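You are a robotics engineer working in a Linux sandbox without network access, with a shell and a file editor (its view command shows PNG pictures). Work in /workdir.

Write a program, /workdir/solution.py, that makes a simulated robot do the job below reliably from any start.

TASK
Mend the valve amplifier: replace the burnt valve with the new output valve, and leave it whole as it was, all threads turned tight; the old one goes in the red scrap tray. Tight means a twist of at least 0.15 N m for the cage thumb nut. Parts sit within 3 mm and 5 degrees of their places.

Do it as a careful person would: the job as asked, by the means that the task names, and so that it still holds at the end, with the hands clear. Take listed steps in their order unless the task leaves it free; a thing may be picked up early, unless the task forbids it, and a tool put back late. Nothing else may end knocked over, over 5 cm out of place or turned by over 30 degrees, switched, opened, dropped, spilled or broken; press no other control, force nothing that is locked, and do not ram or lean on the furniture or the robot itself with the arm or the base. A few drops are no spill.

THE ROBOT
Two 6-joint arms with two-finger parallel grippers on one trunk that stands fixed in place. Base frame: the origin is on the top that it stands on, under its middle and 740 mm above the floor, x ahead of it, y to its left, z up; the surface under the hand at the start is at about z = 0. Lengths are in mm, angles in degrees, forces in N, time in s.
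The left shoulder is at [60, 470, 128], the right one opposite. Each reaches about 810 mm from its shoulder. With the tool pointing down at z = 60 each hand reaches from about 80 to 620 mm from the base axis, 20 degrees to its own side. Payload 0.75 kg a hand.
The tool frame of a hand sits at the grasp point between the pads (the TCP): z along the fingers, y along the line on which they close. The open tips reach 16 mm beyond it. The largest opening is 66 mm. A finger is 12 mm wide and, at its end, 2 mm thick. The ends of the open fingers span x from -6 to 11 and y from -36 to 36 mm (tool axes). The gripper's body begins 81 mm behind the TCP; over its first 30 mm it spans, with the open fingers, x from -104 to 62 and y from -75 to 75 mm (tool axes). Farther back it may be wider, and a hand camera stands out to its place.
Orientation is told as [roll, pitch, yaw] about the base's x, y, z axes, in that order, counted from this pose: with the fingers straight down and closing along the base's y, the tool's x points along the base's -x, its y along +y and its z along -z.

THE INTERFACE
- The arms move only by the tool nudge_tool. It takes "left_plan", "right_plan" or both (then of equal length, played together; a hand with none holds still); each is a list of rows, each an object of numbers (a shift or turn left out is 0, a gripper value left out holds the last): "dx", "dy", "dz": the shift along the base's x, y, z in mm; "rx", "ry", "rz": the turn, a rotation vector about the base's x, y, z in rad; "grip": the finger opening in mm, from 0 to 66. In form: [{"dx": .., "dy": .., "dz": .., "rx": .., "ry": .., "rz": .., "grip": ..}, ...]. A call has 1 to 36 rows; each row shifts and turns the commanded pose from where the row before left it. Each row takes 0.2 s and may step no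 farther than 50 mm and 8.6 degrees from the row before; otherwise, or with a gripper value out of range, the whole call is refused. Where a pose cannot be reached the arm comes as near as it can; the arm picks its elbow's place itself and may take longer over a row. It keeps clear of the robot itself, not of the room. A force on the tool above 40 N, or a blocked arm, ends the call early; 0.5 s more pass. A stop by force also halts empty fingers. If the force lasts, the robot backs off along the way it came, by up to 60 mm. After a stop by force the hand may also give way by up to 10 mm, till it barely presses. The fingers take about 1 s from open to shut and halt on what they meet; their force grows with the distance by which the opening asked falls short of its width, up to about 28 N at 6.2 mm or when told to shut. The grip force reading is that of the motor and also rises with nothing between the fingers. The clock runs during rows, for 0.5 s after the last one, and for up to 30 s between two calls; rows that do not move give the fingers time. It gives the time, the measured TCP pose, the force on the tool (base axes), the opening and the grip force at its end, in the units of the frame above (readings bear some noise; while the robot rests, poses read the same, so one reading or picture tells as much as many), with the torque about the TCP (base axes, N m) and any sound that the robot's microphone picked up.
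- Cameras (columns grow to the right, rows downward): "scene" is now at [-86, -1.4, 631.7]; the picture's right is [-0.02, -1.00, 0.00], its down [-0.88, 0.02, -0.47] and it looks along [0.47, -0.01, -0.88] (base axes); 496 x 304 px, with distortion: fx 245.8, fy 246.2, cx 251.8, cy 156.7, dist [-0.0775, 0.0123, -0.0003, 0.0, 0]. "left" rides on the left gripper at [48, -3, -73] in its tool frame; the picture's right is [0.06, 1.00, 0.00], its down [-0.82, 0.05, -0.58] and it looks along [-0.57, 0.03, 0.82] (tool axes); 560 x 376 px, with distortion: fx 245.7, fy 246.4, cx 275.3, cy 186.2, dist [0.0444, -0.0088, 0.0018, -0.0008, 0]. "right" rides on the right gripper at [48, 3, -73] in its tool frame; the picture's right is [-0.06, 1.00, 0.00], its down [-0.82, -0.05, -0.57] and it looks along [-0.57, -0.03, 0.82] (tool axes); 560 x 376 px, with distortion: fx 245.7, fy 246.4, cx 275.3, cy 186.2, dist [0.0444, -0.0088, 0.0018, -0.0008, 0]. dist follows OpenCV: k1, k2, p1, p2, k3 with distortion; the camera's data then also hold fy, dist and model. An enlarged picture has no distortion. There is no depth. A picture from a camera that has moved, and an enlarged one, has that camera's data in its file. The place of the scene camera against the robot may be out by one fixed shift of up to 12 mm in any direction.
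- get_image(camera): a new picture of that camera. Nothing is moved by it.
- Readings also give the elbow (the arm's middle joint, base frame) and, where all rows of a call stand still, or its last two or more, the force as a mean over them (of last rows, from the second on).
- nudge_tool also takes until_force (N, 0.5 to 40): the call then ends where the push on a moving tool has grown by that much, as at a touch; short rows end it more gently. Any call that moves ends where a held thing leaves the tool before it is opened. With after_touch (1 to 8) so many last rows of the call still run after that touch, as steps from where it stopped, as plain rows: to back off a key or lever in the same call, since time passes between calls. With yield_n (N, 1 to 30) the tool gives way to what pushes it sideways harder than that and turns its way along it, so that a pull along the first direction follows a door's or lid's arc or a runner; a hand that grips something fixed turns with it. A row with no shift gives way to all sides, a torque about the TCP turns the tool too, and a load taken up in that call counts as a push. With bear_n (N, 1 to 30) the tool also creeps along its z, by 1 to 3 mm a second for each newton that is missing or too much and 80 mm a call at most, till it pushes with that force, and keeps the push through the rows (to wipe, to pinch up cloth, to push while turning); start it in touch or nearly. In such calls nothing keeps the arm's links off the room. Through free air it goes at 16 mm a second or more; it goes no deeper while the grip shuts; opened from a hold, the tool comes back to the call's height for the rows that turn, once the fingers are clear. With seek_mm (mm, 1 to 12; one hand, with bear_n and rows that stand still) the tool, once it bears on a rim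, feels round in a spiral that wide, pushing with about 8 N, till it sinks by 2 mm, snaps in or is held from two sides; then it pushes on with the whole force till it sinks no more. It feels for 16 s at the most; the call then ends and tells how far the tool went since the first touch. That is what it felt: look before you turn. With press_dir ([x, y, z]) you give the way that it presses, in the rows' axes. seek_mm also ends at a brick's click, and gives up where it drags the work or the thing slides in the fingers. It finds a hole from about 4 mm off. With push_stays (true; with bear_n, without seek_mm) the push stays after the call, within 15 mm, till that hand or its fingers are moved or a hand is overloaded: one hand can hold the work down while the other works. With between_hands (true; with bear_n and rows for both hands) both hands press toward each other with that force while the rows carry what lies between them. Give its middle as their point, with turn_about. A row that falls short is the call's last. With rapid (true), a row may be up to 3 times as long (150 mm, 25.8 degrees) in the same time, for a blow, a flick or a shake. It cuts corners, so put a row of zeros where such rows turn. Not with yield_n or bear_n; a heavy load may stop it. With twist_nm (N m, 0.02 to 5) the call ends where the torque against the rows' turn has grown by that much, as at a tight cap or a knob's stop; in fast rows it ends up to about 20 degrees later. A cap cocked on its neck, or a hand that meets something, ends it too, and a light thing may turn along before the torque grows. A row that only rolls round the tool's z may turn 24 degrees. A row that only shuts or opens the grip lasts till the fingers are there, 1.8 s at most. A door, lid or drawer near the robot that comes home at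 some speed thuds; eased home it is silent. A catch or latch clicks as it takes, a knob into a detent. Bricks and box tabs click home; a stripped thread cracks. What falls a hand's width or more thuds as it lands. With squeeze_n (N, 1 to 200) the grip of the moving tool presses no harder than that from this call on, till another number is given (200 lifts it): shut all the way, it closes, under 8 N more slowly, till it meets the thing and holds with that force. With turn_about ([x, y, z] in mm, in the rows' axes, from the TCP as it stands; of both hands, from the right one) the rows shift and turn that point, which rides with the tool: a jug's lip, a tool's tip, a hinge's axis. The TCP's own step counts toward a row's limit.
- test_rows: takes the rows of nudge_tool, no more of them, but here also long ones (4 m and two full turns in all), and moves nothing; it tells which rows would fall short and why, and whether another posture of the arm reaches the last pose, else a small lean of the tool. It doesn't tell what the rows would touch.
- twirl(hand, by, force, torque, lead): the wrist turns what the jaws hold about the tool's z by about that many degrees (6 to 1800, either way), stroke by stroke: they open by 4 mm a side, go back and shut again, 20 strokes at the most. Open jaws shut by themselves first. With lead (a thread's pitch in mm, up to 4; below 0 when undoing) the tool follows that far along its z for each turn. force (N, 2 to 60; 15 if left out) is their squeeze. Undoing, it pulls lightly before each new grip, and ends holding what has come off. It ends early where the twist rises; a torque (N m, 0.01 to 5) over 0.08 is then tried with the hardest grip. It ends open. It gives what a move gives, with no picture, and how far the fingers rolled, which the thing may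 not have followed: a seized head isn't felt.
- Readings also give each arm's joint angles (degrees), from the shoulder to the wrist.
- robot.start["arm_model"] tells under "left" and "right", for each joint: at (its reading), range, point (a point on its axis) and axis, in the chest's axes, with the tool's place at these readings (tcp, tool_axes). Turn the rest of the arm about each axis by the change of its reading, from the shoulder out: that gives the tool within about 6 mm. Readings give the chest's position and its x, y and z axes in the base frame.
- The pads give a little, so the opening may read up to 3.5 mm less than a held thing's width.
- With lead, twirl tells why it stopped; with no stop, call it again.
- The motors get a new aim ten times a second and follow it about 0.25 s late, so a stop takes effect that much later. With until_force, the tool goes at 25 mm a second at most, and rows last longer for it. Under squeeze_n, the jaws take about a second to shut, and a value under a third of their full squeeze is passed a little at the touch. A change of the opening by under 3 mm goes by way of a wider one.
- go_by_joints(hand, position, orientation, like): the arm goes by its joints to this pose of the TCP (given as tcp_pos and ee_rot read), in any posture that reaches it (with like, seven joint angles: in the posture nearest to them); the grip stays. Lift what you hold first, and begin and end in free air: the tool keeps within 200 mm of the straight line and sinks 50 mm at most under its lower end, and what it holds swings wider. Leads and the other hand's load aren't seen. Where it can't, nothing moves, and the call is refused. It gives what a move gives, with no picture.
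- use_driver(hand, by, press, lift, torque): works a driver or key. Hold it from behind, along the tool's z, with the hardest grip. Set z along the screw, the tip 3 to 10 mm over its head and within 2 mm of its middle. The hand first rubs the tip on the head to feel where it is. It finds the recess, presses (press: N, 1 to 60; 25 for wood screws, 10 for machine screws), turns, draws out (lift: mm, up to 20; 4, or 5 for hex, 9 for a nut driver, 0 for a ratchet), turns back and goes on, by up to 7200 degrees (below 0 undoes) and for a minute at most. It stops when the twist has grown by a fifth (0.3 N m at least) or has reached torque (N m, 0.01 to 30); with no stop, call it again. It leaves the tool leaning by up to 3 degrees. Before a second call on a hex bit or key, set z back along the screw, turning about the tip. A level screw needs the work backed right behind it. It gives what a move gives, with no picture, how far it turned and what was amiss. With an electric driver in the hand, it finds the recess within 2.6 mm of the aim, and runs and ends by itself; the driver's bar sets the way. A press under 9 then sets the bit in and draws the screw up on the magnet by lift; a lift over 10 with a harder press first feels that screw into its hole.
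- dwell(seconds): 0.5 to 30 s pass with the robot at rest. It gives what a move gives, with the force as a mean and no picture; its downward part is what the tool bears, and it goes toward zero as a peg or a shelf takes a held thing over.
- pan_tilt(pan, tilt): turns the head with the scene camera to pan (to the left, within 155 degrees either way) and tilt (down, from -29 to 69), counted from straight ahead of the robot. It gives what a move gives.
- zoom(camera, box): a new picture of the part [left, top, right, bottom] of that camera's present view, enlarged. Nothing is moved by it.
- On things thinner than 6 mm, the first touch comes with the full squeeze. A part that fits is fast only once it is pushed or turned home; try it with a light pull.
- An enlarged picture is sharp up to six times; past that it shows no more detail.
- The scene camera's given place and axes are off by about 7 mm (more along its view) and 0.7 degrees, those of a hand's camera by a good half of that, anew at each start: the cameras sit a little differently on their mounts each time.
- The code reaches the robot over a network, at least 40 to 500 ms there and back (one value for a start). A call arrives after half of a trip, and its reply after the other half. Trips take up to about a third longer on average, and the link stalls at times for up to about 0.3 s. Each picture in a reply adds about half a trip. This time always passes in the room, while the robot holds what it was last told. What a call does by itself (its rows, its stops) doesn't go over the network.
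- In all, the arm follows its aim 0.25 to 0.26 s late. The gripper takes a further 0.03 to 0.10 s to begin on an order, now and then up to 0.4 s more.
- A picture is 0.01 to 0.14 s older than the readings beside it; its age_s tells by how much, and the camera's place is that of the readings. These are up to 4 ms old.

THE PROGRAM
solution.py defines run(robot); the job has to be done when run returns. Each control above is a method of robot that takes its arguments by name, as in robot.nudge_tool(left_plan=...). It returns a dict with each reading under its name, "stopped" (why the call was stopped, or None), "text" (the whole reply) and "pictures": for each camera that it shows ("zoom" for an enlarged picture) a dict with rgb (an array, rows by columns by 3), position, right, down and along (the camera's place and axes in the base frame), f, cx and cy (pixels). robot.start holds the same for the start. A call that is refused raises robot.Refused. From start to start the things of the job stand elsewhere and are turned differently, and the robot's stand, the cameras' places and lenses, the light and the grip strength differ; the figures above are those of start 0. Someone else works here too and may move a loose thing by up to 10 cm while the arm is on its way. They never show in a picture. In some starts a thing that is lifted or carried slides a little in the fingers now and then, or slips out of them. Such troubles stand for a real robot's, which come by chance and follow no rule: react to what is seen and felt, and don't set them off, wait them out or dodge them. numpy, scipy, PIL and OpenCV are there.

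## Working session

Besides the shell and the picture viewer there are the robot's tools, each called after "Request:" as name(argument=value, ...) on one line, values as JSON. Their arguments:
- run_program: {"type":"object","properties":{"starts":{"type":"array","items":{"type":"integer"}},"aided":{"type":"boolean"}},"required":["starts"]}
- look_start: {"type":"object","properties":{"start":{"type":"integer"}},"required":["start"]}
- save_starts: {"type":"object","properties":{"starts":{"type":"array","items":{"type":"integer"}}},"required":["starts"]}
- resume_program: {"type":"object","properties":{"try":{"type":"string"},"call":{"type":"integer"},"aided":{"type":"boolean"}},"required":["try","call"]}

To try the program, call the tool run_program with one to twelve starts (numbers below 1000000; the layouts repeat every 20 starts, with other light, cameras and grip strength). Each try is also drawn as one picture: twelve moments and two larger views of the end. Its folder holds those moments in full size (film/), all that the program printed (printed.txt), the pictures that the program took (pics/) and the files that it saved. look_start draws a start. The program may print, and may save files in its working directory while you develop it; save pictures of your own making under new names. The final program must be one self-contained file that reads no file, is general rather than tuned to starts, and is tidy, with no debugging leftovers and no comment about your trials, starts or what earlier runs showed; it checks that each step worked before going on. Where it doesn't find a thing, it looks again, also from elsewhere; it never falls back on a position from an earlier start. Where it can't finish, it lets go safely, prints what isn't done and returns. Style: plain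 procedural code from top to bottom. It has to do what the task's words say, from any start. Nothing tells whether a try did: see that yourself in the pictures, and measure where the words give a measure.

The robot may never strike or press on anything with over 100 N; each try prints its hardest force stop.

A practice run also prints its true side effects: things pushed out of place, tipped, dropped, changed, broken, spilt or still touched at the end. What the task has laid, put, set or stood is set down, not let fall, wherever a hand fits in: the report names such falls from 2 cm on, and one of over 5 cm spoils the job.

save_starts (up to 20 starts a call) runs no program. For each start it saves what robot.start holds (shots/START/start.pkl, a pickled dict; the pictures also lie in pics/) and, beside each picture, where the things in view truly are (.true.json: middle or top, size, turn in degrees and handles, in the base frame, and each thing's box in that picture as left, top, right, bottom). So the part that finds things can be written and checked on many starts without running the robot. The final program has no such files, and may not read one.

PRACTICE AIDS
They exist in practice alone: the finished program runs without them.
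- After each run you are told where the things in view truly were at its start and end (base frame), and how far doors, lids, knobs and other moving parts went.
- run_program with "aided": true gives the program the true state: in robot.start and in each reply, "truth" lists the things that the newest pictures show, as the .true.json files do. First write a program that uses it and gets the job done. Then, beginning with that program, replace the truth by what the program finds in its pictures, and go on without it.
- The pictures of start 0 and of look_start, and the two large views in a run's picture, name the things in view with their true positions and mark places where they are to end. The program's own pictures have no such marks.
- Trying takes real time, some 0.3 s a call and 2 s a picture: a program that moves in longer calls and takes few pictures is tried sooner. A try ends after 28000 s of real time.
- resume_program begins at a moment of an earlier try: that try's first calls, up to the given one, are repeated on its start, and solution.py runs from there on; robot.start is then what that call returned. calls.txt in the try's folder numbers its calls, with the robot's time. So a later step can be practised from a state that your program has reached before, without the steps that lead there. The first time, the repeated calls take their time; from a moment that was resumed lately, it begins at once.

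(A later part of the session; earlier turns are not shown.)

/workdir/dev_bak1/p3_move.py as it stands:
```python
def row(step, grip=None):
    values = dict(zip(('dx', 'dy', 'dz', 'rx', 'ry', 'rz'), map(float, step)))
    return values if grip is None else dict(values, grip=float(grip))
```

```bash
cd /workdir; ls; ls dev; wc -l dev/p*.py; cat mk.py; cat dev/p1_base.py
```

```text
dev
dev_bak1
mk.py
mont.py
pics
runs
shots
solution.py
start0
ba0.py
ba1.py
core.py
core_v1.py
dbg.py
e1.py
e10.py
e11.py
e12.py
e2.py
e3.py
e4.py
e5.py
e6.py
e7.py
e8.py
e9.py
f1.py
f2.py
fin.pkl
fin1.py
fin2.pkl
fin2.py
fr1.py
fr2.py
fr3.py
kin1.py
lib0.py
off.py
p1_base.py
p2_arm.py
p3_move.py
p4_see.py
p5_job.py
res1.pkl
res2.pkl
t1.py
t2.py
trk.py
vt.py
  387 dev/p1_base.py
  172 dev/p2_arm.py
  224 dev/p3_move.py
  211 dev/p4_see.py
  350 dev/p5_job.py
 1344 total
#!/usr/bin/env python3
"""mk.py script [try call]: builds a development solution.py"""
import sys,pickle,base64,os,glob
parts=[open(f).read() for f in sorted(glob.glob('dev/p[0-9]_*.py'))+['dev/dbg.py']]
parts.append(open(sys.argv[1]).read())
if len(sys.argv)>2:
    d='runs/'+sys.argv[2]; n=int(sys.argv[3])
    blob=pickle.load(open(d+'/states.pkl','rb'))[n]
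    parts.append(f'RESUME=({n},{base64.b64encode(blob)!r})\n')
parts.append('def run(robot):\n    devrun(robot,body)\n')
open('solution.py','w').write('\n'.join(parts))
compile(open('solution.py').read(),'solution.py','exec')
import itertools

import cv2
import numpy as np
from scipy.spatial.transform import Rotation as Rot

S = {}                                   # everything that is learnt during one run
SIDE = {'left': 1, 'right': -1}
OTHER = {'left': 'right', 'right': 'left'}
DEG = np.pi / 180
UP = np.array([0., 0., 1.])
FINGERS_DOWN = np.diag([-1., 1., -1.])
JOINTS = [0, 1, 3, 4, 5, 6]


class Missed(Exception):
    """A step did not work out."""


# ---------------------------------------------------------------- frames

def frame(p=(0, 0, 0), R=np.eye(3)):
    T = np.eye(4)
    T[:3, :3], T[:3, 3] = R, p
    return T


def turn(v):
    return Rot.from_rotvec(np.array(v, float)).as_matrix()


def inv(T):
    return frame(-T[:3, :3].T @ T[:3, 3], T[:3, :3].T)


def put(T, P):
    return np.asarray(P, float) @ T[:3, :3].T + T[:3, 3]


def shifted(T, x, pivot=None):
    """T shifted by x[:3] and turned by the rotation vector x[3:] about the pivot."""
    pivot = T[:3, 3] if pivot is None else pivot
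    R = turn(x[3:])
    return frame(pivot + R @ (T[:3, 3] - pivot) + x[:3], R @ T[:3, :3])


def between(A, B):
    """The shift and the turn that take A to B."""
    return np.r_[B[:3, 3] - A[:3, 3], Rot.from_matrix(B[:3, :3] @ A[:3, :3].T).as_rotvec()]


def raised(T, dz):
    return frame(T[:3, 3] + dz * UP, T[:3, :3])


def upright(p, yaw):
    """Tool pose with the fingers straight down."""
    return frame(p, turn(UP * yaw * DEG) @ FINGERS_DOWN)


def wrap(angle):
    return (angle + 180) % 360 - 180


def yaw_of(T):
    """Turn of a thing, or of a tool that points down, about the vertical."""
    return np.degrees(np.arctan2(-T[0, 1], T[1, 1]))


def spread(mm, degrees):
    return np.diag(np.r_[np.ones(3) * mm, np.ones(3) * np.multiply(degrees, DEG)] ** 2)


def lattice(*axes):
    return np.stack(np.meshgrid(*[np.atleast_1d(a) for a in axes], indexing='ij'), -1).reshape(-1, len(axes)) * 1.


def span(half, step):
    return np.arange(-half, half + step / 2, step)


# ---------------------------------------------------------------- pictures

def make_view(picture):
    R = Rot.from_matrix(np.array([picture['right'], picture['down'], picture['along']], float).T).as_matrix()
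    rgb = np.ascontiguousarray(picture['rgb'])
    return dict(T=frame(picture['position'], R), f=np.array([picture['f'], picture.get('fy', picture['f'])]),
                c=np.array([picture['cx'], picture['cy']]), dist=np.array(picture.get('dist', np.zeros(5)), float),
                rgb=rgb, im=16 * np.sqrt(cv2.GaussianBlur(rgb.astype(np.float32), (0, 0), 0.6) + 4),
                hidden=np.zeros(rgb.shape[:2], bool))


def project(view, P):
    q = (np.asarray(P, float) - view['T'][:3, 3]) @ view['T'][:3, :3]
    depth = np.maximum(q[..., 2], 0.45 * np.hypot(q[..., 0], q[..., 1]) + 1e-6)
    x, y = q[..., 0] / depth, q[..., 1] / depth
    k1, k2, p1, p2, k3 = view['dist']
    r = x * x + y * y
    g = 1 + r * (k1 + r * (k2 + r * k3))
    return np.stack([x * g + 2 * p1 * x * y + p2 * (r + 2 * x * x),
                     y * g + p1 * (r + 2 * y * y) + 2 * p2 * x * y], -1) * view['f'] + view['c']


def rays(view, uv):
    K = np.array([[view['f'][0], 0, view['c'][0]], [0, view['f'][1], view['c'][1]], [0, 0, 1]])
    n = cv2.undistortPoints(np.asarray(uv, float).reshape(-1, 1, 2), K, view['dist']).reshape(-1, 2)
    return np.c_[n, np.ones(len(n))] @ view['T'][:3, :3].T


def at_height(view, uv, z):
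    eye, d = view['T'][:3, 3], rays(view, uv)
    return eye + d * ((z - eye[2]) / d[:, 2])[:, None]


def sample(image, uv):
    uv = np.asarray(uv, np.float32)
    flat = uv.reshape(-1, uv.shape[-2], 2)
    out = cv2.remap(image, flat[..., 0], flat[..., 1], cv2.INTER_LINEAR, borderMode=cv2.BORDER_REPLICATE)
    return out.reshape(uv.shape[:-1] + image.shape[2:])


def in_sight(view, uv, margin=3):
    h, w = view['hidden'].shape
    u, v = uv[..., 0], uv[..., 1]
    inside = (u > margin) & (u < w - 1 - margin) & (v > margin) & (v < h - 1 - margin)
    return inside & ~view['hidden'][np.clip(v, 0, h - 1).astype(int), np.clip(u, 0, w - 1).astype(int)]


def hide(view, P, margin=4):
    """Leaves out of the view what lies behind the hull of the points P."""
    mask = np.zeros(view['hidden'].shape, np.uint8)
    cv2.fillConvexPoly(mask, cv2.convexHull(np.round(project(view, P)).astype(np.int32)), 1)
    view['hidden'] = view['hidden'] | (cv2.dilate(mask, np.ones((2 * margin + 1,) * 2)) > 0)


# ---------------------------------------------------------------- shapes: rows of edge points and their directions

def line(a, b, n):
    a, b = np.array(a, float), np.array(b, float)
    t = (np.arange(n) + 0.5) / n
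    return np.c_[a + t[:, None] * (b - a), np.tile((b - a) / np.linalg.norm(b - a), (n, 1))]


def ring(centre, r, n, start=0., sweep=360.):
    a = (start + sweep * (np.arange(n) + 0.5) / n) * DEG
    return np.c_[centre[0] + r * np.cos(a), centre[1] + r * np.sin(a), np.full(n, float(centre[2])),
                 -np.sin(a), np.cos(a), np.zeros(n)]


def oblong(x0, x1, y0, y1, z, nx, ny, cut=2):
    return ([line((x, y0 + cut, z), (x, y1 - cut, z), ny) for x in (x0, x1)]
            + [line((x0 + cut, y, z), (x1 - cut, y, z), nx) for y in (y0, y1)])


def corners(box):
    return np.array([[x, y, z] for x in box[0:2] for y in box[2:4] for z in box[4:6]], float)


def unblocked(E, eye, boxes):
    """The edge points that no box (x0, x1, y0, y1, z0, z1) hides from the eye."""
    boxes = np.array(boxes, float)[:, None]
    d = eye - E[:, :3]
    d = np.where(np.abs(d) < 1e-6, 1e-6, d)
    a, b = (boxes[..., 0::2] + 1.2 - E[:, :3]) / d, (boxes[..., 1::2] - 1.2 - E[:, :3]) / d
    near, far = np.minimum(a, b).max(-1), np.maximum(a, b).min(-1)
    return E[~((near < far) & (far > 0) & (near < 1)).any(0)]


STUD_Y, VALVE_Y, DECK = 122., 54., 56.
TRANSFORMERS = ((84.45, 114.5, 46.3, 130., DECK, 123.), (84.35, 114.3, -51., 14.8, DECK, 111.))
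AMP_BOXES = ((-36, 132, -150, 150, 3, 55), (70, 129, 56, 119, DECK, 114), (72, 125, -43, 6, DECK, 104),
             (88, 112, -97, -73, DECK, 110), (92, 108, -135, -119, DECK, 101)) + TRANSFORMERS
SEATS = {'cage': frame((0, 0, DECK)), 'burnt valve': frame((0, 0, 57)), 'new valve': frame((0, 0, 57)),
         'left nut': frame((0, STUD_Y, 58)), 'right nut': frame((0, -STUD_Y, 58))}


def mounted(name):
    return np.array_equal(S['at'].get(name), SEATS.get(name, 0))


def cage_edges():
    E = oblong(-27.1, 27.1, -80.1, 80.1, 96, 12, 36, 5) + oblong(-27.1, 27.1, -80.1, 80.1, 81.1, 8, 24, 5)
    for s in (1, -1):
        E += [line((x, s * 84, 0.6), (x, s * 131, 0.6), 12) for x in (-13.25, 13.25)]
        E.append(line((-9, s * 136.3, 0.6), (9, s * 136.3, 0.6), 6))
    return np.vstack(E)


def amp_shape(eye):
    """The amplifier, with the parts that are on it now; the origin is on the table under the middle socket."""
    E = oblong(-35.8, 132.5, -150, 150, 55.2, 40, 70) + oblong(-35.8, 132.5, -150, 150, 3.4, 20, 35)
    E += [ring((x, y, DECK), 3.45, 12) for x in (-27.45, 124.15) for y in (-141.25, 141.25)]
    for x0, x1, y0, y1, _, top in TRANSFORMERS:
        E += oblong(x0, x1, y0, y1, top, 7, 18)
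        E += [line((x, y, 60), (x, y, top - 2), 10) for x in (x0, x1) for y in (y0, y1)]
    E += [ring((100.3, -84.3, 111.8), 14.6, 24), ring((100.6, -127.3, 102.4), 10.3, 16)]
    boxes = list(AMP_BOXES)
    if mounted('cage'):
        E.append(cage_edges() + [0, 0, DECK, 0, 0, 0])
        boxes.append((-27, 27, -80, 80, DECK, 152))
    else:
        middle = [0] * (mounted('burnt valve') or mounted('new valve'))
        boxes += [(-15, 15, y - 15, y + 15, DECK, 143) for y in [-VALVE_Y, VALVE_Y] + middle]
    for hand, s in SIDE.items():
        if mounted(hand + ' nut'):
            E.append(ring((0, s * STUD_Y, 76.3), 11.9, 32))
            boxes.append((-11, 11, s * STUD_Y - 11, s * STUD_Y + 11, 66, 76))
    return unblocked(np.vstack(E), eye, boxes)


def cage_shape(eye):
    return unblocked(cage_edges(), eye, [(-27, 27, -80, 80, 0, 96)])


def tray_shape(eye):
    return np.vstack(oblong(-50, 50, -75, 75, 34, 24, 36, 12))


def round_shape(eye, rings, walls, dome=None):
    """Edges of a thing that is round about its z: rings (r, z), walls (r, z0, z1) and a dome (r, z, height)."""
    far, side = np.hypot(eye[0], eye[1]), np.arctan2(eye[1], eye[0])
    E = [ring((0, 0, z), r, 40) for r, z in rings]
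    for r, z0, z1 in walls:
        if far > max(1.2 * r, 0.15 * abs(eye[2])):
            for a in side + np.array([1, -1]) * np.arccos(r / far):
                E.append(line((r * np.cos(a), r * np.sin(a), z0 + 1), (r * np.cos(a), r * np.sin(a), z1 - 1), 10))
    E, solids = np.vstack(E), list(walls)
    if dome:
        r, z, height = dome
        size, solids = np.array([r, r, height]), solids + [(r, z - 1, z + 0.7 * height)]
        to_eye = (eye - z * UP) / size
        far = np.linalg.norm(to_eye)
        R = Rot.align_vectors([to_eye / far], [UP])[0].as_matrix()
        outline = ring((0, 0, 1 / far), np.sqrt(1 - far ** -2), 60)
        outline = np.c_[outline[:, :3] @ R.T * size + z * UP, outline[:, 3:] @ R.T]
    way = (eye - E[:, :3]) / np.linalg.norm(eye - E[:, :3], axis=1)[:, None]
    P = E[:, None, :3] + way[:, None] * np.geomspace(2, 90, 30)[:, None]
    for r, z0, z1 in solids:
        inside = (np.hypot(P[..., 0], P[..., 1]) < r - 0.4) & (P[..., 2] > z0 + 0.3) & (P[..., 2] < z1 - 0.3)
        E, P = E[~inside.any(1)], P[~inside.any(1)]
    return np.vstack([E, outline[outline[:, 2] > z - 1]]) if dome else E


def nut_shape(eye):
    return round_shape(eye, [(11.9, 18.3), (11.9, 10.5), (7, 0)], [(11.9, 10, 19), (7, 0, 10)])


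def valve_shape(eye):
    """The origin is at the tip of the spigot, and the white stripe faces -x."""
    return round_shape(eye, [(16.2, 14.5), (16.2, 33.2), (14.7, 73)], [(16.2, 14, 34)], (14.7, 75, 11))


def finger_shape(gap):
    E = []
    for s in (1, -1):
        E += [line((7.7, s * (gap / 2 + .1), 16), (0.1, s * gap / 2, 15.45), 10),
              line((-0.88, s * (gap / 2 - .05), 15.4), (-22.93, s * (gap / 2 + 6.08), -45), 40)[1:],
              line((8.63, s * (gap / 2 + 1.93), 16), (15.96, s * (gap / 2 + 17.22), -20), 30)[1:]]
    return np.vstack(E)


FINGER_HULL = np.array([[9, 0, 16], [-1, 0, 16], [9, 2, 16], [-28, 7.6, -60], [16, 17.2, -20], [22, 45, -45],
                        [0, 45, -62], [0, 7.6, -62]])


def hoops(*sizes):
    return np.vstack([ring((0, 0, z), r, 8, 22.5)[:, :3] for r, z in sizes])


# For each kind of thing: its edges, points on its outside, the boxes that it fills and their rounding, the tilts at
# which it can rest, the height at which it is gripped, where that point then lies in the tool's frame, how far the
# fingers go down round it, the opening before and after, and its weight.
KINDS = {
    'nut': dict(shape=nut_shape, hull=hoops((7, 0), (12, 10), (12, 19)), boxes=[(-4, 4, -4, 4, 6, 12)], rounding=8,
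                tilts=(0, 64, 90, 180), grip=14.5, pad=(1.5, 0, 9), depth=20, wide=36, width=22.4, weight=0.4),
    'valve': dict(shape=valve_shape, hull=hoops((4, 0), (16, 14), (16, 34), (15, 55), (15, 76), (8, 86)),
                  boxes=[(0, 0, 0, 0, 16, 72)], rounding=16,
                  tilts=(0, 92), grip=66, pad=(1.5, 0, 8), depth=36, wide=42, width=27.6, weight=0.4),
    'cage': dict(shape=cage_shape, hull=np.vstack([lattice((-27, 27), span(80, 32), (0, 48, 96)),
                                                   lattice((-13, 13), (-136, -110, 110, 136), 0)]),
                 boxes=[(-27, 27, -80, 80, 0, 96), (-13, 13, -136, 136, 0, 2)], rounding=0,
                 tilts=(0,), grip=88.5, pad=(0, 0, 5), depth=27, wide=66, width=53.4, weight=2),
    'tray': dict(shape=tray_shape, hull=corners((-50, 50, -75, 75, 0, 34)), rounding=0, tilts=(0,),
                 boxes=[(-50, 50, -75, 75, 0, 4), (-50, -45, -75, 75, 0, 34), (45, 50, -75, 75, 0, 34),
                        (-50, 50, -75, -70, 0, 34), (-50, 50, 70, 75, 0, 34)])}


def kind(name):
    return KINDS[name.split()[-1]]


def is_round(name):
    return name.endswith(('nut', 'valve'))


def middle_of(name):
    return kind(name)['hull'][:, 2].max() / 2 * UP


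# ---------------------------------------------------------------- fitting shapes to pictures

def picture_edges(view, T, E):
    uv = project(view, put(T, E[:, :3]))
    t = project(view, put(T, E[:, :3] + 0.5 * E[:, 3:])) - uv
    return uv, t / (np.linalg.norm(t, axis=1)[:, None] + 1e-9)


def nearest_edges(view, T, shape, reach):
    """For each edge point of the shape: the edge next to it in the picture, its normal, and a weight."""
    E = shape(put(inv(T), view['T'][:3, 3]))
    uv, t = picture_edges(view, T, E)
    ok = in_sight(view, uv)
    E, uv, t = E[ok], uv[ok], t[ok]
    n = np.c_[-t[:, 1], t[:, 0]]
    if not len(E):
        return E[:, :3], uv, n, np.zeros(0)
    s = np.arange(-reach - 1.5, reach + 1.51, 0.5)
    profile = sum(sample(view['im'], (uv + k * t)[:, None] + s[None, :, None] * n[:, None]) for k in (-1, 0, 1)) / 3
    g, s = np.linalg.norm(profile[:, 4:] - profile[:, :-4], axis=2) / 2, s[2:-2]
    peak = (g[:, 1:-1] >= g[:, :-2]) & (g[:, 1:-1] > g[:, 2:])
    merit = peak * np.sqrt(g[:, 1:-1]) * np.exp(-0.5 * (s[1:-1] / (0.7 * reach)) ** 2)
    i, k = merit.argmax(1) + 1, np.arange(len(E))
    before, best, after = g[k, i - 1], g[k, i], g[k, i + 1]
    offset = np.clip(s[i] + 0.25 * (before - after) / np.minimum(before - 2 * best + after, -1e-6), -reach, reach)
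    return E[:, :3], uv + offset[:, None] * n, n, np.clip((best - 2) / 8, 0, 1) * (merit.max(1) > 0)


def fit(views, shape, T0, cov, pivot=None, reaches=(8, 5, 3, 2, 2), x=np.zeros(6)):
    """Pose of a shape from its edges in the views, with T0 and cov as what was known before.
    Gives the pose, its step x from T0, the share of edges that match, and the information of the pictures."""
    L = np.linalg.cholesky(cov + spread(1e-4, 1e-4))
    z = np.linalg.solve(L, x)
    for reach in reaches:
        found = [(view,) + nearest_edges(view, shifted(T0, L @ z, pivot), shape, reach) for view in views]
        weight = np.concatenate([f[4] for f in found])
        if len(weight) < 12:
            return dict(T=T0, x=np.zeros(6), score=0., count=0, info=np.zeros((6, 6)))

        def misses(step):
            T = shifted(T0, step, pivot)
            return np.concatenate([((project(v, put(T, P)) - uv) * n).sum(1) for v, P, uv, n, _ in found])

        for _ in range(3):
            r = misses(L @ z)
            J = np.stack([(misses(L @ z + e * h) - r) / h for e, h in zip(np.eye(6), [.01] * 3 + [1e-4] * 3)], 1)
            W = weight / (1 + (r / (0.25 * reach)) ** 2) ** 2 / 2
            info = J.T @ (J * W[:, None])
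            z = z - np.linalg.solve(L.T @ info @ L + np.eye(6), L.T @ J.T @ (W * r) + z)
    match = weight * np.exp(-misses(L @ z) ** 2)
    return dict(T=shifted(T0, L @ z, pivot), x=L @ z, score=match.mean(), count=len(weight), info=info)


def edge_maps(view):
    """For twelve directions: how much of an edge of that direction lies near each pixel."""
    im = cv2.GaussianBlur(view['im'], (0, 0), 0.8)
    gx, gy = cv2.Sobel(im, -1, 1, 0) / 8, cv2.Sobel(im, -1, 0, 1) / 8
    maps = []
    for a in np.arange(12) * np.pi / 12:
        along = np.linalg.norm(gx * np.cos(a) + gy * np.sin(a), axis=2)
        across = np.linalg.norm(gy * np.cos(a) - gx * np.sin(a), axis=2)
        m = np.clip((across - 2 * along - 1) / 5, 0, 1).astype(np.float32)
        m[view['hidden']] = 0.1
        m = cv2.GaussianBlur(cv2.dilate(m, np.ones((3, 3))), (0, 0), 1.5)
        maps.append(m - 0.5 * cv2.GaussianBlur(m, (0, 0), 12))
    return np.pad(np.array(maps), ((0, 0), (1, 1), (1, 1)))


def best_steps(view, shape, T0, steps, pivot, apart, n, maps=None):
    """The n steps from T0, a way apart, at which the shape lies best on the picture's edges, each with its merit."""
    maps = edge_maps(view) if maps is None else maps
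    E = shape(put(inv(T0), view['T'][:3, 3]))
    E = E[::len(E) // 200 + 1]
    P, D = put(T0, E[:, :3]) - pivot, E[:, 3:] @ T0[:3, :3].T
    merit = []
    for part in np.array_split(steps, len(steps) // 1500 + 1):
        R = Rot.from_rotvec(part[:, 3:]).as_matrix().transpose(0, 2, 1)
        Q = P @ R + pivot + part[:, None, :3]
        uv = project(view, Q)
        t = project(view, Q + 0.5 * D @ R) - uv
        way = np.round(np.arctan2(t[..., 1], t[..., 0]) * 12 / np.pi).astype(int) % 12
        merit.append(maps[way, np.clip(uv[..., 1] + 1.5, 0, maps.shape[1] - 1).astype(int),
                          np.clip(uv[..., 0] + 1.5, 0, maps.shape[2] - 1).astype(int)].sum(1) / np.sqrt(len(E) + 1))
    merit, best = np.concatenate(merit), []
    for _ in range(n):
        best.append((merit.max(), steps[merit.argmax()]))
        merit[np.linalg.norm((steps - best[-1][1]) / apart, axis=1) < 1] = -np.inf
    return best
```

```bash
cd /workdir; cat dev/p2_arm.py dev/p3_move.py
```

```text
# ---------------------------------------------------------------- the arms, and where their hands truly are

# The errors of an arm: joint offsets, the shift and turn of its foot and of its tool, and what is left locally.
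ERROR_SIZES = np.r_[np.array([1.5, 1.5, 1.5, 3.5, 3, 3]) * DEG, [10] * 3, [1 * DEG] * 3, [1] * 3, [.3 * DEG] * 3,
                    [1] * 3, [.25 * DEG] * 3]
POSE_WEIGHTS = np.array([1, 1, 1, 150, 150, 150])


def chain(hand, q):
    """For rows of joint angles (rad): the axes and points of the six joints, and the tool's pose as it is read."""
    arm, q = S[hand]['model'], np.atleast_2d(q)
    T, axes, points = np.tile(np.eye(4), (len(q), 1, 1)), [], []
    for axis, point, angle in zip(arm['axis'], arm['point'], (q - arm['at']).T):
        axes.append(T[:, :3, :3] @ axis)
        points.append(T[:, :3, :3] @ point + T[:, :3, 3])
        K, joint = np.cross(np.eye(3), axis), np.tile(np.eye(4), (len(q), 1, 1))
        joint[:, :3, :3] += np.sin(angle)[:, None, None] * K + (1 - np.cos(angle))[:, None, None] * (K @ K)
        joint[:, :3, 3] = point - joint[:, :3, :3] @ point
        T = T @ joint
    return np.stack(axes, 1), np.stack(points, 1), T @ arm['tool']


def reading(hand, q):
    return chain(hand, q)[2][0]


def true_chain(hand, q):
    """The same as chain, with the arm's errors as they are known, in the amplifier's frame."""
    errors = S[hand]['errors']
    axes, points, T = chain(hand, q + errors[:6])
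    foot = shifted(np.eye(4), errors[6:12], S[hand]['model']['point'][0])
    T = foot @ T @ frame(errors[12:15], turn(errors[15:18]))
    T[:, :3, 3] += errors[18:21]
    T[:, :3, :3] = turn(errors[21:24]) @ T[:, :3, :3]
    foot = inv(S['amp']) @ foot
    return axes @ foot[:3, :3].T, put(foot, points), inv(S['amp']) @ T


def tool(hand):
    """The best guess at the true pose of the tool, in the amplifier's frame."""
    return true_chain(hand, S[hand]['q'])[2][0]


def solve(hand, T, q, model=true_chain):
    """The joint angles near q at which the tool is at T, or None."""
    for _ in range(40):
        axes, points, now = (part[0] for part in model(hand, q))
        miss = between(now, T) * POSE_WEIGHTS
        if np.linalg.norm(miss) < 0.02:
            return q
        J = np.vstack([np.cross(axes, now[:3, 3] - points).T, axes.T]) * POSE_WEIGHTS[:, None]
        q = q + np.linalg.solve(J.T @ J + 20 * np.eye(6), J.T @ miss) / max(1, np.linalg.norm(miss) / 80)
    return None


def note_reading(hand, T):
    rough = np.array(S['now'][hand + '_joint angles'])[JOINTS] * DEG
    q = solve(hand, T, rough, chain)
    S[hand]['q'] = rough if q is None or np.abs(q - rough).max() > 0.1 else q


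def call(name, **arguments):
    reply = getattr(S['robot'], name)(**arguments)
    if 'left_tcp_pos' in reply:
        before, S['now'] = S.get('now'), reply
        for hand in SIDE:
            if not before or any(before[hand + key] != reply[hand + key] for key in ('_tcp_pos', '_ee_rot')):
                R = Rot.from_euler('xyz', reply[hand + '_ee_rot'], degrees=True).as_matrix() @ FINGERS_DOWN
                note_reading(hand, frame(reply[hand + '_tcp_pos'] + S[hand]['bias'], R))
    return reply


def gap(hand):
    return S['now'][hand + '_finger_gap']


def nominal_mount(hand):
    s = SIDE[hand]
    axes = [[0.0599 * s, 0.9982, 0], [-0.8168, 0.049 * s, -0.575], [-0.574, 0.0344 * s, 0.8182]]
    return frame((47.7, -2.9 * s, -73.9), Rot.from_matrix(np.array(axes).T).as_matrix())


def look(hand):
    """A picture of a hand's camera, placed in the tool's frame."""
    H = S[hand]
    view = make_view(call('get_image', camera=hand)['pictures'][hand])
    read = view['T'] @ inv(nominal_mount(hand))
    note_reading(hand, read)
    H['bias'] = H['bias'] + 0.4 * np.clip(read[:3, 3] - S['now'][hand + '_tcp_pos'] - H['bias'], -1, 1)
    view['T'] = H['mount']
    for s in (1, -1):
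        hide(view, (FINGER_HULL + [0, gap(hand) / 2, 0]) * [1, s, 1])
    other = inv(tool(hand)) @ tool(OTHER[hand])
    if np.linalg.norm(other[:3, 3]) < 350:
        for box in BODY_BOXES + ((-20, 20, -45, 45, -81, 16),):
            hide(view, put(other, corners(box)))
    return view


def placed(view, T):
    return dict(view, T=T @ view['T'])


def calibrate_camera(hand):
    """Finds the camera's place on the hand from the outline of the open fingers."""
    view = look(hand)
    view['hidden'][:] = False
    E, mount = finger_shape(gap(hand)), nominal_mount(hand)
    fits = [fit([dict(view, T=mount)], lambda eye: E, np.eye(4), spread(4, .3), mount[:3, 3], (10, 6, 3, 2, 2), x)
            for x in lattice(span(5, 5), span(5, 5), (-3, 3), 0, 0, 0)]
    best = max(fits, key=lambda f: f['score'])
    S[hand]['mount'] = inv(best['T']) @ mount
    dbg('mount', hand, best['score'], best['x'][:3], best['x'][3:] / DEG)
    return best['score'] > 0.6


def error_effects(hand):
    """How each error of the arm shifts and turns its tool, in the amplifier's frame."""
    axes, points, T = (part[0] for part in true_chain(hand, S[hand]['q']))
    tcp, base = T[:3, 3], np.kron(np.eye(2), S['amp'][:3, :3].T)
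    lever = np.block([[np.eye(3), np.cross(np.eye(3), tcp - points[0]).T], [np.zeros((3, 3)), np.eye(3)]])
    return np.hstack([np.vstack([np.cross(axes, tcp - points).T, axes.T]), lever @ base,
                      np.kron(np.eye(2), T[:3, :3]), base])


def take_bearing(hand, view, wide=False):
    """Learns the arm's errors from the amplifier's edges in a picture of its camera. Tells whether they matched."""
    H, view = S[hand], dict(view)
    if H['held']:
        hide(view, put(H['hold'], kind(H['held'])['hull']), 8)
    way = between(H['last_bearing'], reading(hand, H['q']))
    keep = np.exp(-0.002 - np.linalg.norm(way[:3]) / 150 - np.linalg.norm(way[3:]) / 2)
    fade = np.r_[np.ones(18), np.full(6, keep)]
    H['errors'], H['last_bearing'] = H['errors'] * fade, reading(hand, H['q'])
    H['cov'] = H['cov'] * np.outer(fade, fade) + np.diag((1 - fade ** 2) * ERROR_SIZES ** 2)
    J = error_effects(hand)
    T, cov = tool(hand), J @ H['cov'] @ J.T
    views, tcp, eye = [placed(view, T)], T[:3, 3], put(T, H['mount'][:3, 3])
    if wide:
        turns, maps, starts = lattice(0, 0, 0, *[span(9, 1) * DEG] * 3), edge_maps(view), []
        for offset in ((0, 0, 0), (9, 9, 0), (9, -9, 0), (-9, 9, 0), (-9, -9, 0)):
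            steps = best_steps(views[0], amp_shape, frame(offset), turns, eye, .045, 2, maps)
            starts += [between(frame(tcp), shifted(frame(tcp + offset), x, eye)) for _, x in steps]
        best = max((fit(views, amp_shape, np.eye(4), cov, tcp, x=x) for x in starts), key=lambda f: f['score'])
    else:
        best = max((fit(views, amp_shape, np.eye(4), cov, tcp, reaches) for reaches in ((3, 2, 2), (8, 5, 3, 2, 2))),
                   key=lambda f: f['score'])
    good = best['score'] > 0.5 and best['count'] > 40
    if good:
        gain = H['cov'] @ J.T @ np.linalg.inv(cov)
        for _ in range(2):
            H['errors'] = H['errors'] + gain @ between(tool(hand), inv(best['T']) @ T)
        H['cov'] = H['cov'] - gain @ (cov - np.linalg.inv(np.linalg.inv(cov) + best['info'])) @ gain.T
    dbg_fit('bearing ' + hand, views, amp_shape, best)
    return good


def begin(robot):
    S.clear()
    S.update(robot=robot, amp=np.eye(4), scene_fix=np.eye(4), clutter=None, lost=set(),
             at={name: T for name, T in SEATS.items() if name != 'new valve'})
    chest = np.array(robot.start['chest position'])
    for hand in SIDE:
        told = robot.start['arm_model'][hand]
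        end = frame(told['tcp'] + chest, Rot.from_matrix(np.array(told['tool_axes']).T).as_matrix())
        axis, point = np.array(told['axis'])[JOINTS], np.array(told['point'])[JOINTS] + chest
        axis[5], point[5] = end[:3, 2] * np.sign(end[:3, 2] @ axis[5]), put(end, (0, 0, -95))
        model = dict(axis=axis / np.linalg.norm(axis, axis=1)[:, None], point=point, tool=end,
                     at=np.array(told['at'])[JOINTS] * DEG, range=np.array(told['range'])[JOINTS] * DEG)
        S[hand] = dict(model=model, errors=np.zeros(24), cov=np.diag(ERROR_SIZES ** 2), mount=nominal_mount(hand),
                       bias=np.zeros(3), last_bearing=np.eye(4), sag=np.zeros(6), held=None, hold=None, aim=None)
    call('dwell', seconds=0.5)
# ---------------------------------------------------------------- moving the soft arms

GIVE = 1 / np.array([43, 265, 227, 10, 37, 10.4])               # of each joint, in rad for a N m
FRICTION = np.array([.26, .45, .42, .1, .1, .3]) * DEG          # how far a joint trails its aim
ARM_WEIGHT = np.array([0, 9, 9, 0, 0, 0])                       # what the motors leave uncarried, in N at the tool
ROLL = np.eye(6)[5]


def aims_for(hand, Q, way=0., push=0.):
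    """What to command for the joints to stop at Q, having turned that way, while the tool pushes down."""
    axes, points, T = chain(hand, Q)
    lever = np.cross(axes, T[:, None, :3, 3] - points)[..., 2] / 1000
    load = kind(S[hand]['held'])['weight'] if S[hand]['held'] else 0
    return Q + S[hand]['sag'] + FRICTION * way + GIVE * lever * (ARM_WEIGHT + load - push)


def rows_of(hand, plan):
    """Rows for a plan, which is a list of (joint angles, opening or None), each with the aim that it leads to."""
    rows, last = [], S[hand]['aim']
    for aim, opening in plan:
        step = between(*chain(hand, [last, aim])[2])
        most = 23.5 if np.array_equal(aim[:5], last[:5]) else 8.2
        n = int(1 + max(np.linalg.norm(step[:3]) / 47, np.linalg.norm(step[3:]) / DEG / most))
        aims = [last + (aim - last) * k / n for k in range(n)] + [aim]
        poses = chain(hand, aims)[2]
        for k in range(n):
            row = dict(zip(('dx', 'dy', 'dz', 'rx', 'ry', 'rz'), between(poses[k], poses[k + 1]).round(7).tolist()))
            rows.append((row if opening is None else dict(row, grip=float(opening)), aims[k + 1]))
        last = aim
    return rows


def play(plans, **options):
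    """Plays the plans of one hand or of both, and checks that nothing was hit or lost."""
    rows = {hand: rows_of(hand, plan) for hand, plan in plans.items()}
    n = max(map(len, rows.values()))
    for k in range(0, n, 36):
        parts = {hand: (r + [({'dx': 0.}, r[-1][1])] * (n - len(r)))[k:k + 36] for hand, r in rows.items()}
        reply = call('nudge_tool', **{h + '_plan': [row for row, _ in part] for h, part in parts.items()}, **options)
        for hand, part in parts.items():
            S[hand]['aim'] = aims_for(hand, S[hand]['q'])[0] if reply['stopped'] else part[-1][1]
        for hand in plans:
            name = S[hand]['held']
            if name and gap(hand) < 0.6 * kind(name)['width']:
                S['at'][name], S[hand]['held'] = tool(hand) @ S[hand]['hold'], None
                S['lost'].add(name)
                raise Missed(f'the {name} slipped out of the fingers')
        if reply['stopped']:
            raise Missed(reply['stopped'])
    return reply


def set_grip(hand, opening, **options):
    return play({hand: [(S[hand]['aim'], opening)]}, **options)


def relax(hand, push=0.):
    """Takes the aim back to where the arm is, so that it no longer presses on what it touches."""
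    play({hand: [(aims_for(hand, S[hand]['q'], push=push)[0], None)]})


def follow(hand, Q, opening=None, push=None):
    """Goes through the joint angles Q, a row for each. Without a push the way is free, and the arm's sag is learnt."""
    H = S[hand]
    way = np.clip(np.diff(np.vstack([H['q'], Q]), axis=0) / (0.03 * DEG), -1, 1)
    aims = aims_for(hand, Q, way, (push or 0) * np.linspace(0, 1, len(Q) + 1)[1:, None])
    reply = play({hand: [(aim, opening) for aim in aims] + [(aims[-1], None)]})
    if push is None:
        H['sag'] = np.clip(H['sag'] + 0.6 * np.clip(Q[-1] - H['q'], -.5 * DEG, .5 * DEG), -DEG, DEG)
    return reply


def move(hand, T, pace=8., opening=None, push=None):
    """Moves the tool straight to T, by so many mm a row."""
    start, Q = tool(hand), [S[hand]['q']]
    step = between(start, T)
    n = int(1 + max(np.linalg.norm(step[:3]) / pace, np.linalg.norm(step[3:]) / DEG / 4))
    for k in range(1, n + 1):
        Q.append(solve(hand, shifted(start, step * k / n), Q[-1]))
        if Q[-1] is None:
            raise Missed(f'the {hand} hand cannot reach')
    return follow(hand, np.array(Q[1:]), opening, push)


def settle(hand, T, within=0.5, tries=6):
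    """Brings the tool to T exactly."""
    for _ in range(tries):
        miss = between(tool(hand), T)
        if np.linalg.norm(miss * [1, 1, 0.3, 50, 50, 30]) < within:
            break
        move(hand, T)
    dbg('settled', hand, _, between(tool(hand), T) * [1, 1, 1, 57, 57, 57])


def touch_down(hand, T, deepest, lead=3.):
    """Lowers the tool toward T, and at most that much deeper, till it is held up. Tells how far above T it is."""
    for dz in np.arange(lead, -deepest - 1.6, -1.5):
        move(hand, raised(T, dz), 3, push=0)
        if tool(hand)[2, 3] - T[2, 3] - dz > 1.8:
            break
    dbg('touched', hand, dz, between(tool(hand), T) * [1, 1, 1, 57, 57, 57], S['now'][hand + '_force'])
    return tool(hand)[2, 3] - T[2, 3]


# ---------------------------------------------------------------- keeping clear of things

BODY_BOXES = ((-30, 30, -75, 75, -111, -81), (-104, -30, -25, 25, -140, -81), (36, 62, -21, 21, -120, -60),
              (-32, 32, -32, 32, -230, -111))
BODY_POINTS = np.vstack([lattice(*[np.linspace(a, b, 2 + (b - a) // 32) for a, b in zip(box[0::2], box[1::2])])
                         for box in BODY_BOXES])
FINGER_POINTS = np.vstack([FINGER_HULL] + [line(FINGER_HULL[a], FINGER_HULL[b], 4)[:, :3]
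                                           for a, b in ((1, 3), (0, 7), (2, 4), (2, 6), (4, 5), (1, 6))])


def obstacles(hand, ignore):
    """Rows of (pose, box, rounding). The room behind the amplifier, where its leaflet stands, is one of them."""
    amp, base, other = np.eye(4), inv(S['amp']), 'left' if hand == 'right' else 'right'
    found = [(amp, box, 0) for box in AMP_BOXES + ((-52, -36, -135, 10, 12, 42),)]
    found += [(amp, (0, 0, y, y, DECK, 128), 16) for y in (-VALVE_Y, VALVE_Y)]
    found += [(amp, (0, 0, y, y, DECK, 63), 3) for y in (-STUD_Y, STUD_Y)]
    found += [(frame((150, 0, 0), turn((0, 15 * DEG, 0))), (0, 500, -360, 400, 0, 280), 0),
              (base, (0, 0, 0, 0, 0, 700), 22), (base, (-40, 40, -40, 40, 0, 14), 0)]
    found += [(base, (20, 60, y, y, -100, 60), 95) for y in (-470, 470)]
    found += [(tool(other), box, 0) for box in BODY_BOXES + ((-20, 20, -45, 45, -81, 16),)]
    for name, T in S['at'].items():
        if name not in ignore and name not in S['lost']:
            found += [(T, box, kind(name)['rounding']) for box in kind(name)['boxes']]
    return found


def room(P, blocks):
    """How far each of the points P is from the nearest obstacle, or from what else stands on the table."""
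    nearest = np.maximum(clutter_distance(P), P[..., 2] - 25)
    for T, box, rounding in blocks:
        Q = put(inv(T), P)
        d = np.maximum(np.array(box[0::2]) - Q, Q - np.array(box[1::2]))
        nearest = np.minimum(nearest, np.linalg.norm(np.maximum(d, 0), axis=-1) + np.minimum(d.max(-1), 0) - rounding)
    return nearest


def clearance(hand, Q, opening, ignore=(), carried=np.zeros((0, 3))):
    """For rows of joint angles: the least room round the gripper, the forearm and the carried points."""
    _, joints, T = true_chain(hand, Q)
    finger, blocks = FINGER_POINTS + [0, opening / 2, 0], obstacles(hand, ignore)
    P = np.vstack([finger, finger * [1, -1, 1], BODY_POINTS, carried]) @ T[:, :3, :3].transpose(0, 2, 1)
    forearm = joints[:, 4, None] + np.linspace(0, 1, 8)[:, None] * (joints[:, 2] - joints[:, 4])[:, None]
    P += T[:, None, :3, 3]
    return np.min([room(P, blocks).min(1), P[..., 2].min(1), room(forearm, blocks).min(1) - 40], 0)


def posture(hand, T):
    """Joint angles that bring the tool to T, with some range to spare; or None."""
    arm = S[hand]['model']
    out, was = put(S['amp'] @ T, (0, 0, -200)) - arm['point'][1], arm['tool'][:3, 3] - arm['point'][1]
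    if not 230 < np.linalg.norm(out) < 615:
        return None
    q = arm['at'].copy()
    q[0] += arm['axis'][0, 2] * (np.arctan2(out[1], out[0]) - np.arctan2(was[1], was[0]))
    axes, _, now = (part[0] for part in true_chain(hand, q))
    q[5] += np.arctan2(axes[5] @ np.cross(now[:3, 1], T[:3, 1]), now[:3, 1] @ T[:3, 1])
    q = solve(hand, T, q)
    if q is None:
        return None
    q[5] = wrap(q[5] / DEG) * DEG
    spare = np.array([5, 4, 14, 60, 3, 12]) * DEG
    return q if (q > arm['range'][:, 0] + spare).all() and (q < arm['range'][:, 1] - spare).all() and q[4] > .3 else None


def fits_at(hand, poses, opening, ignore=(), margin=3.):
    """Whether the hand reaches all these poses and has room there."""
    Q = []
    for T in poses:
        Q.append(posture(hand, T))
        if Q[-1] is None or abs(Q[-1][5] - Q[0][5]) > 2 or clearance(hand, Q[-1], opening, ignore)[0] < margin:
            return False
    return True


def eased(hand, stops, pace):
    """Joint angles, row by row, that lead gently from stop to stop."""
    Q = []
    for a, b in zip(stops, stops[1:]):
        far = np.linalg.norm(between(*chain(hand, [a, b])[2])[:3])
        t = np.linspace(0, 1, int(2 + 1.5 * max(far / pace, np.abs(b - a).max() / DEG / 7)))[1:, None]
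        Q.append(a + (b - a) * t * t * (3 - 2 * t))
    return np.vstack(Q)


def travel(hand, T, opening=None):
    """Goes to T by a short way that is clear: straight, or lifted at its ends, or round a point in between."""
    H = S[hand]
    start, goal = tool(hand), posture(hand, T)
    if goal is None:
        raise Missed(f'the {hand} hand cannot reach')
    carried = put(H['hold'], kind(H['held'])['hull']) if H['held'] else np.zeros((0, 3))
    wide = max(gap(hand), opening or 0)
    ends = clearance(hand, [H['q'], goal], wide, carried=carried)
    middle, top = true_chain(hand, (H['q'] + goal) / 2)[2][0], max(start[2, 3], T[2, 3])
    ways = []
    for rise in (None, 0, 30, 60, 100, 150):
        lifted = [] if rise is None else [raised(P, top + rise - P[2, 3]) for P in (start, T)]
        centre = sum(P[:3, 3] for P in lifted or (start, T)) / 2
        ways.append(lifted)
        ways += [lifted[:1] + [frame(centre + shift, middle[:3, :3])] + lifted[1:]
                 for shift in lattice(span(140, 70), span(140, 70), 0 if lifted else (0, 50, 100))]
    ways.sort(key=lambda way: 20 * len(way) + np.linalg.norm(np.diff([P[:3, 3] for P in [start] + way + [T]], axis=0),
                                                             axis=1).sum())
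    for way in ways:
        stops = [H['q']]
        for k, P in enumerate(way):
            stops.append(solve(hand, P, H['q'] + (goal - H['q']) * (k + 0.5) / len(way) if len(way) % 2 and
                               k == len(way) // 2 else goal if k else H['q']))
            if stops[-1] is None or (np.abs(stops[-1] - H['model']['range'].mean(1))
                                     > np.ptp(H['model']['range'], axis=1) / 2 - 0.04).any():
                break
        else:
            Q = eased(hand, stops + [goal], 20 if H['held'] else 32)
            P = true_chain(hand, Q)[2][:, :3, 3]
            need = np.minimum(ends[0] + 0.2 * np.linalg.norm(P - start[:3, 3], axis=1),
                              ends[1] + 0.2 * np.linalg.norm(P - T[:3, 3], axis=1)) - 2
            if (clearance(hand, Q, wide, carried=carried) > np.minimum(need, 14)).all():
                dbg('travel', hand, [P[:3, 3].round() for P in way + [T]], 'ends', ends, len(Q))
                return follow(hand, Q, opening)
    raise Missed(f'the {hand} hand finds no clear way')
```

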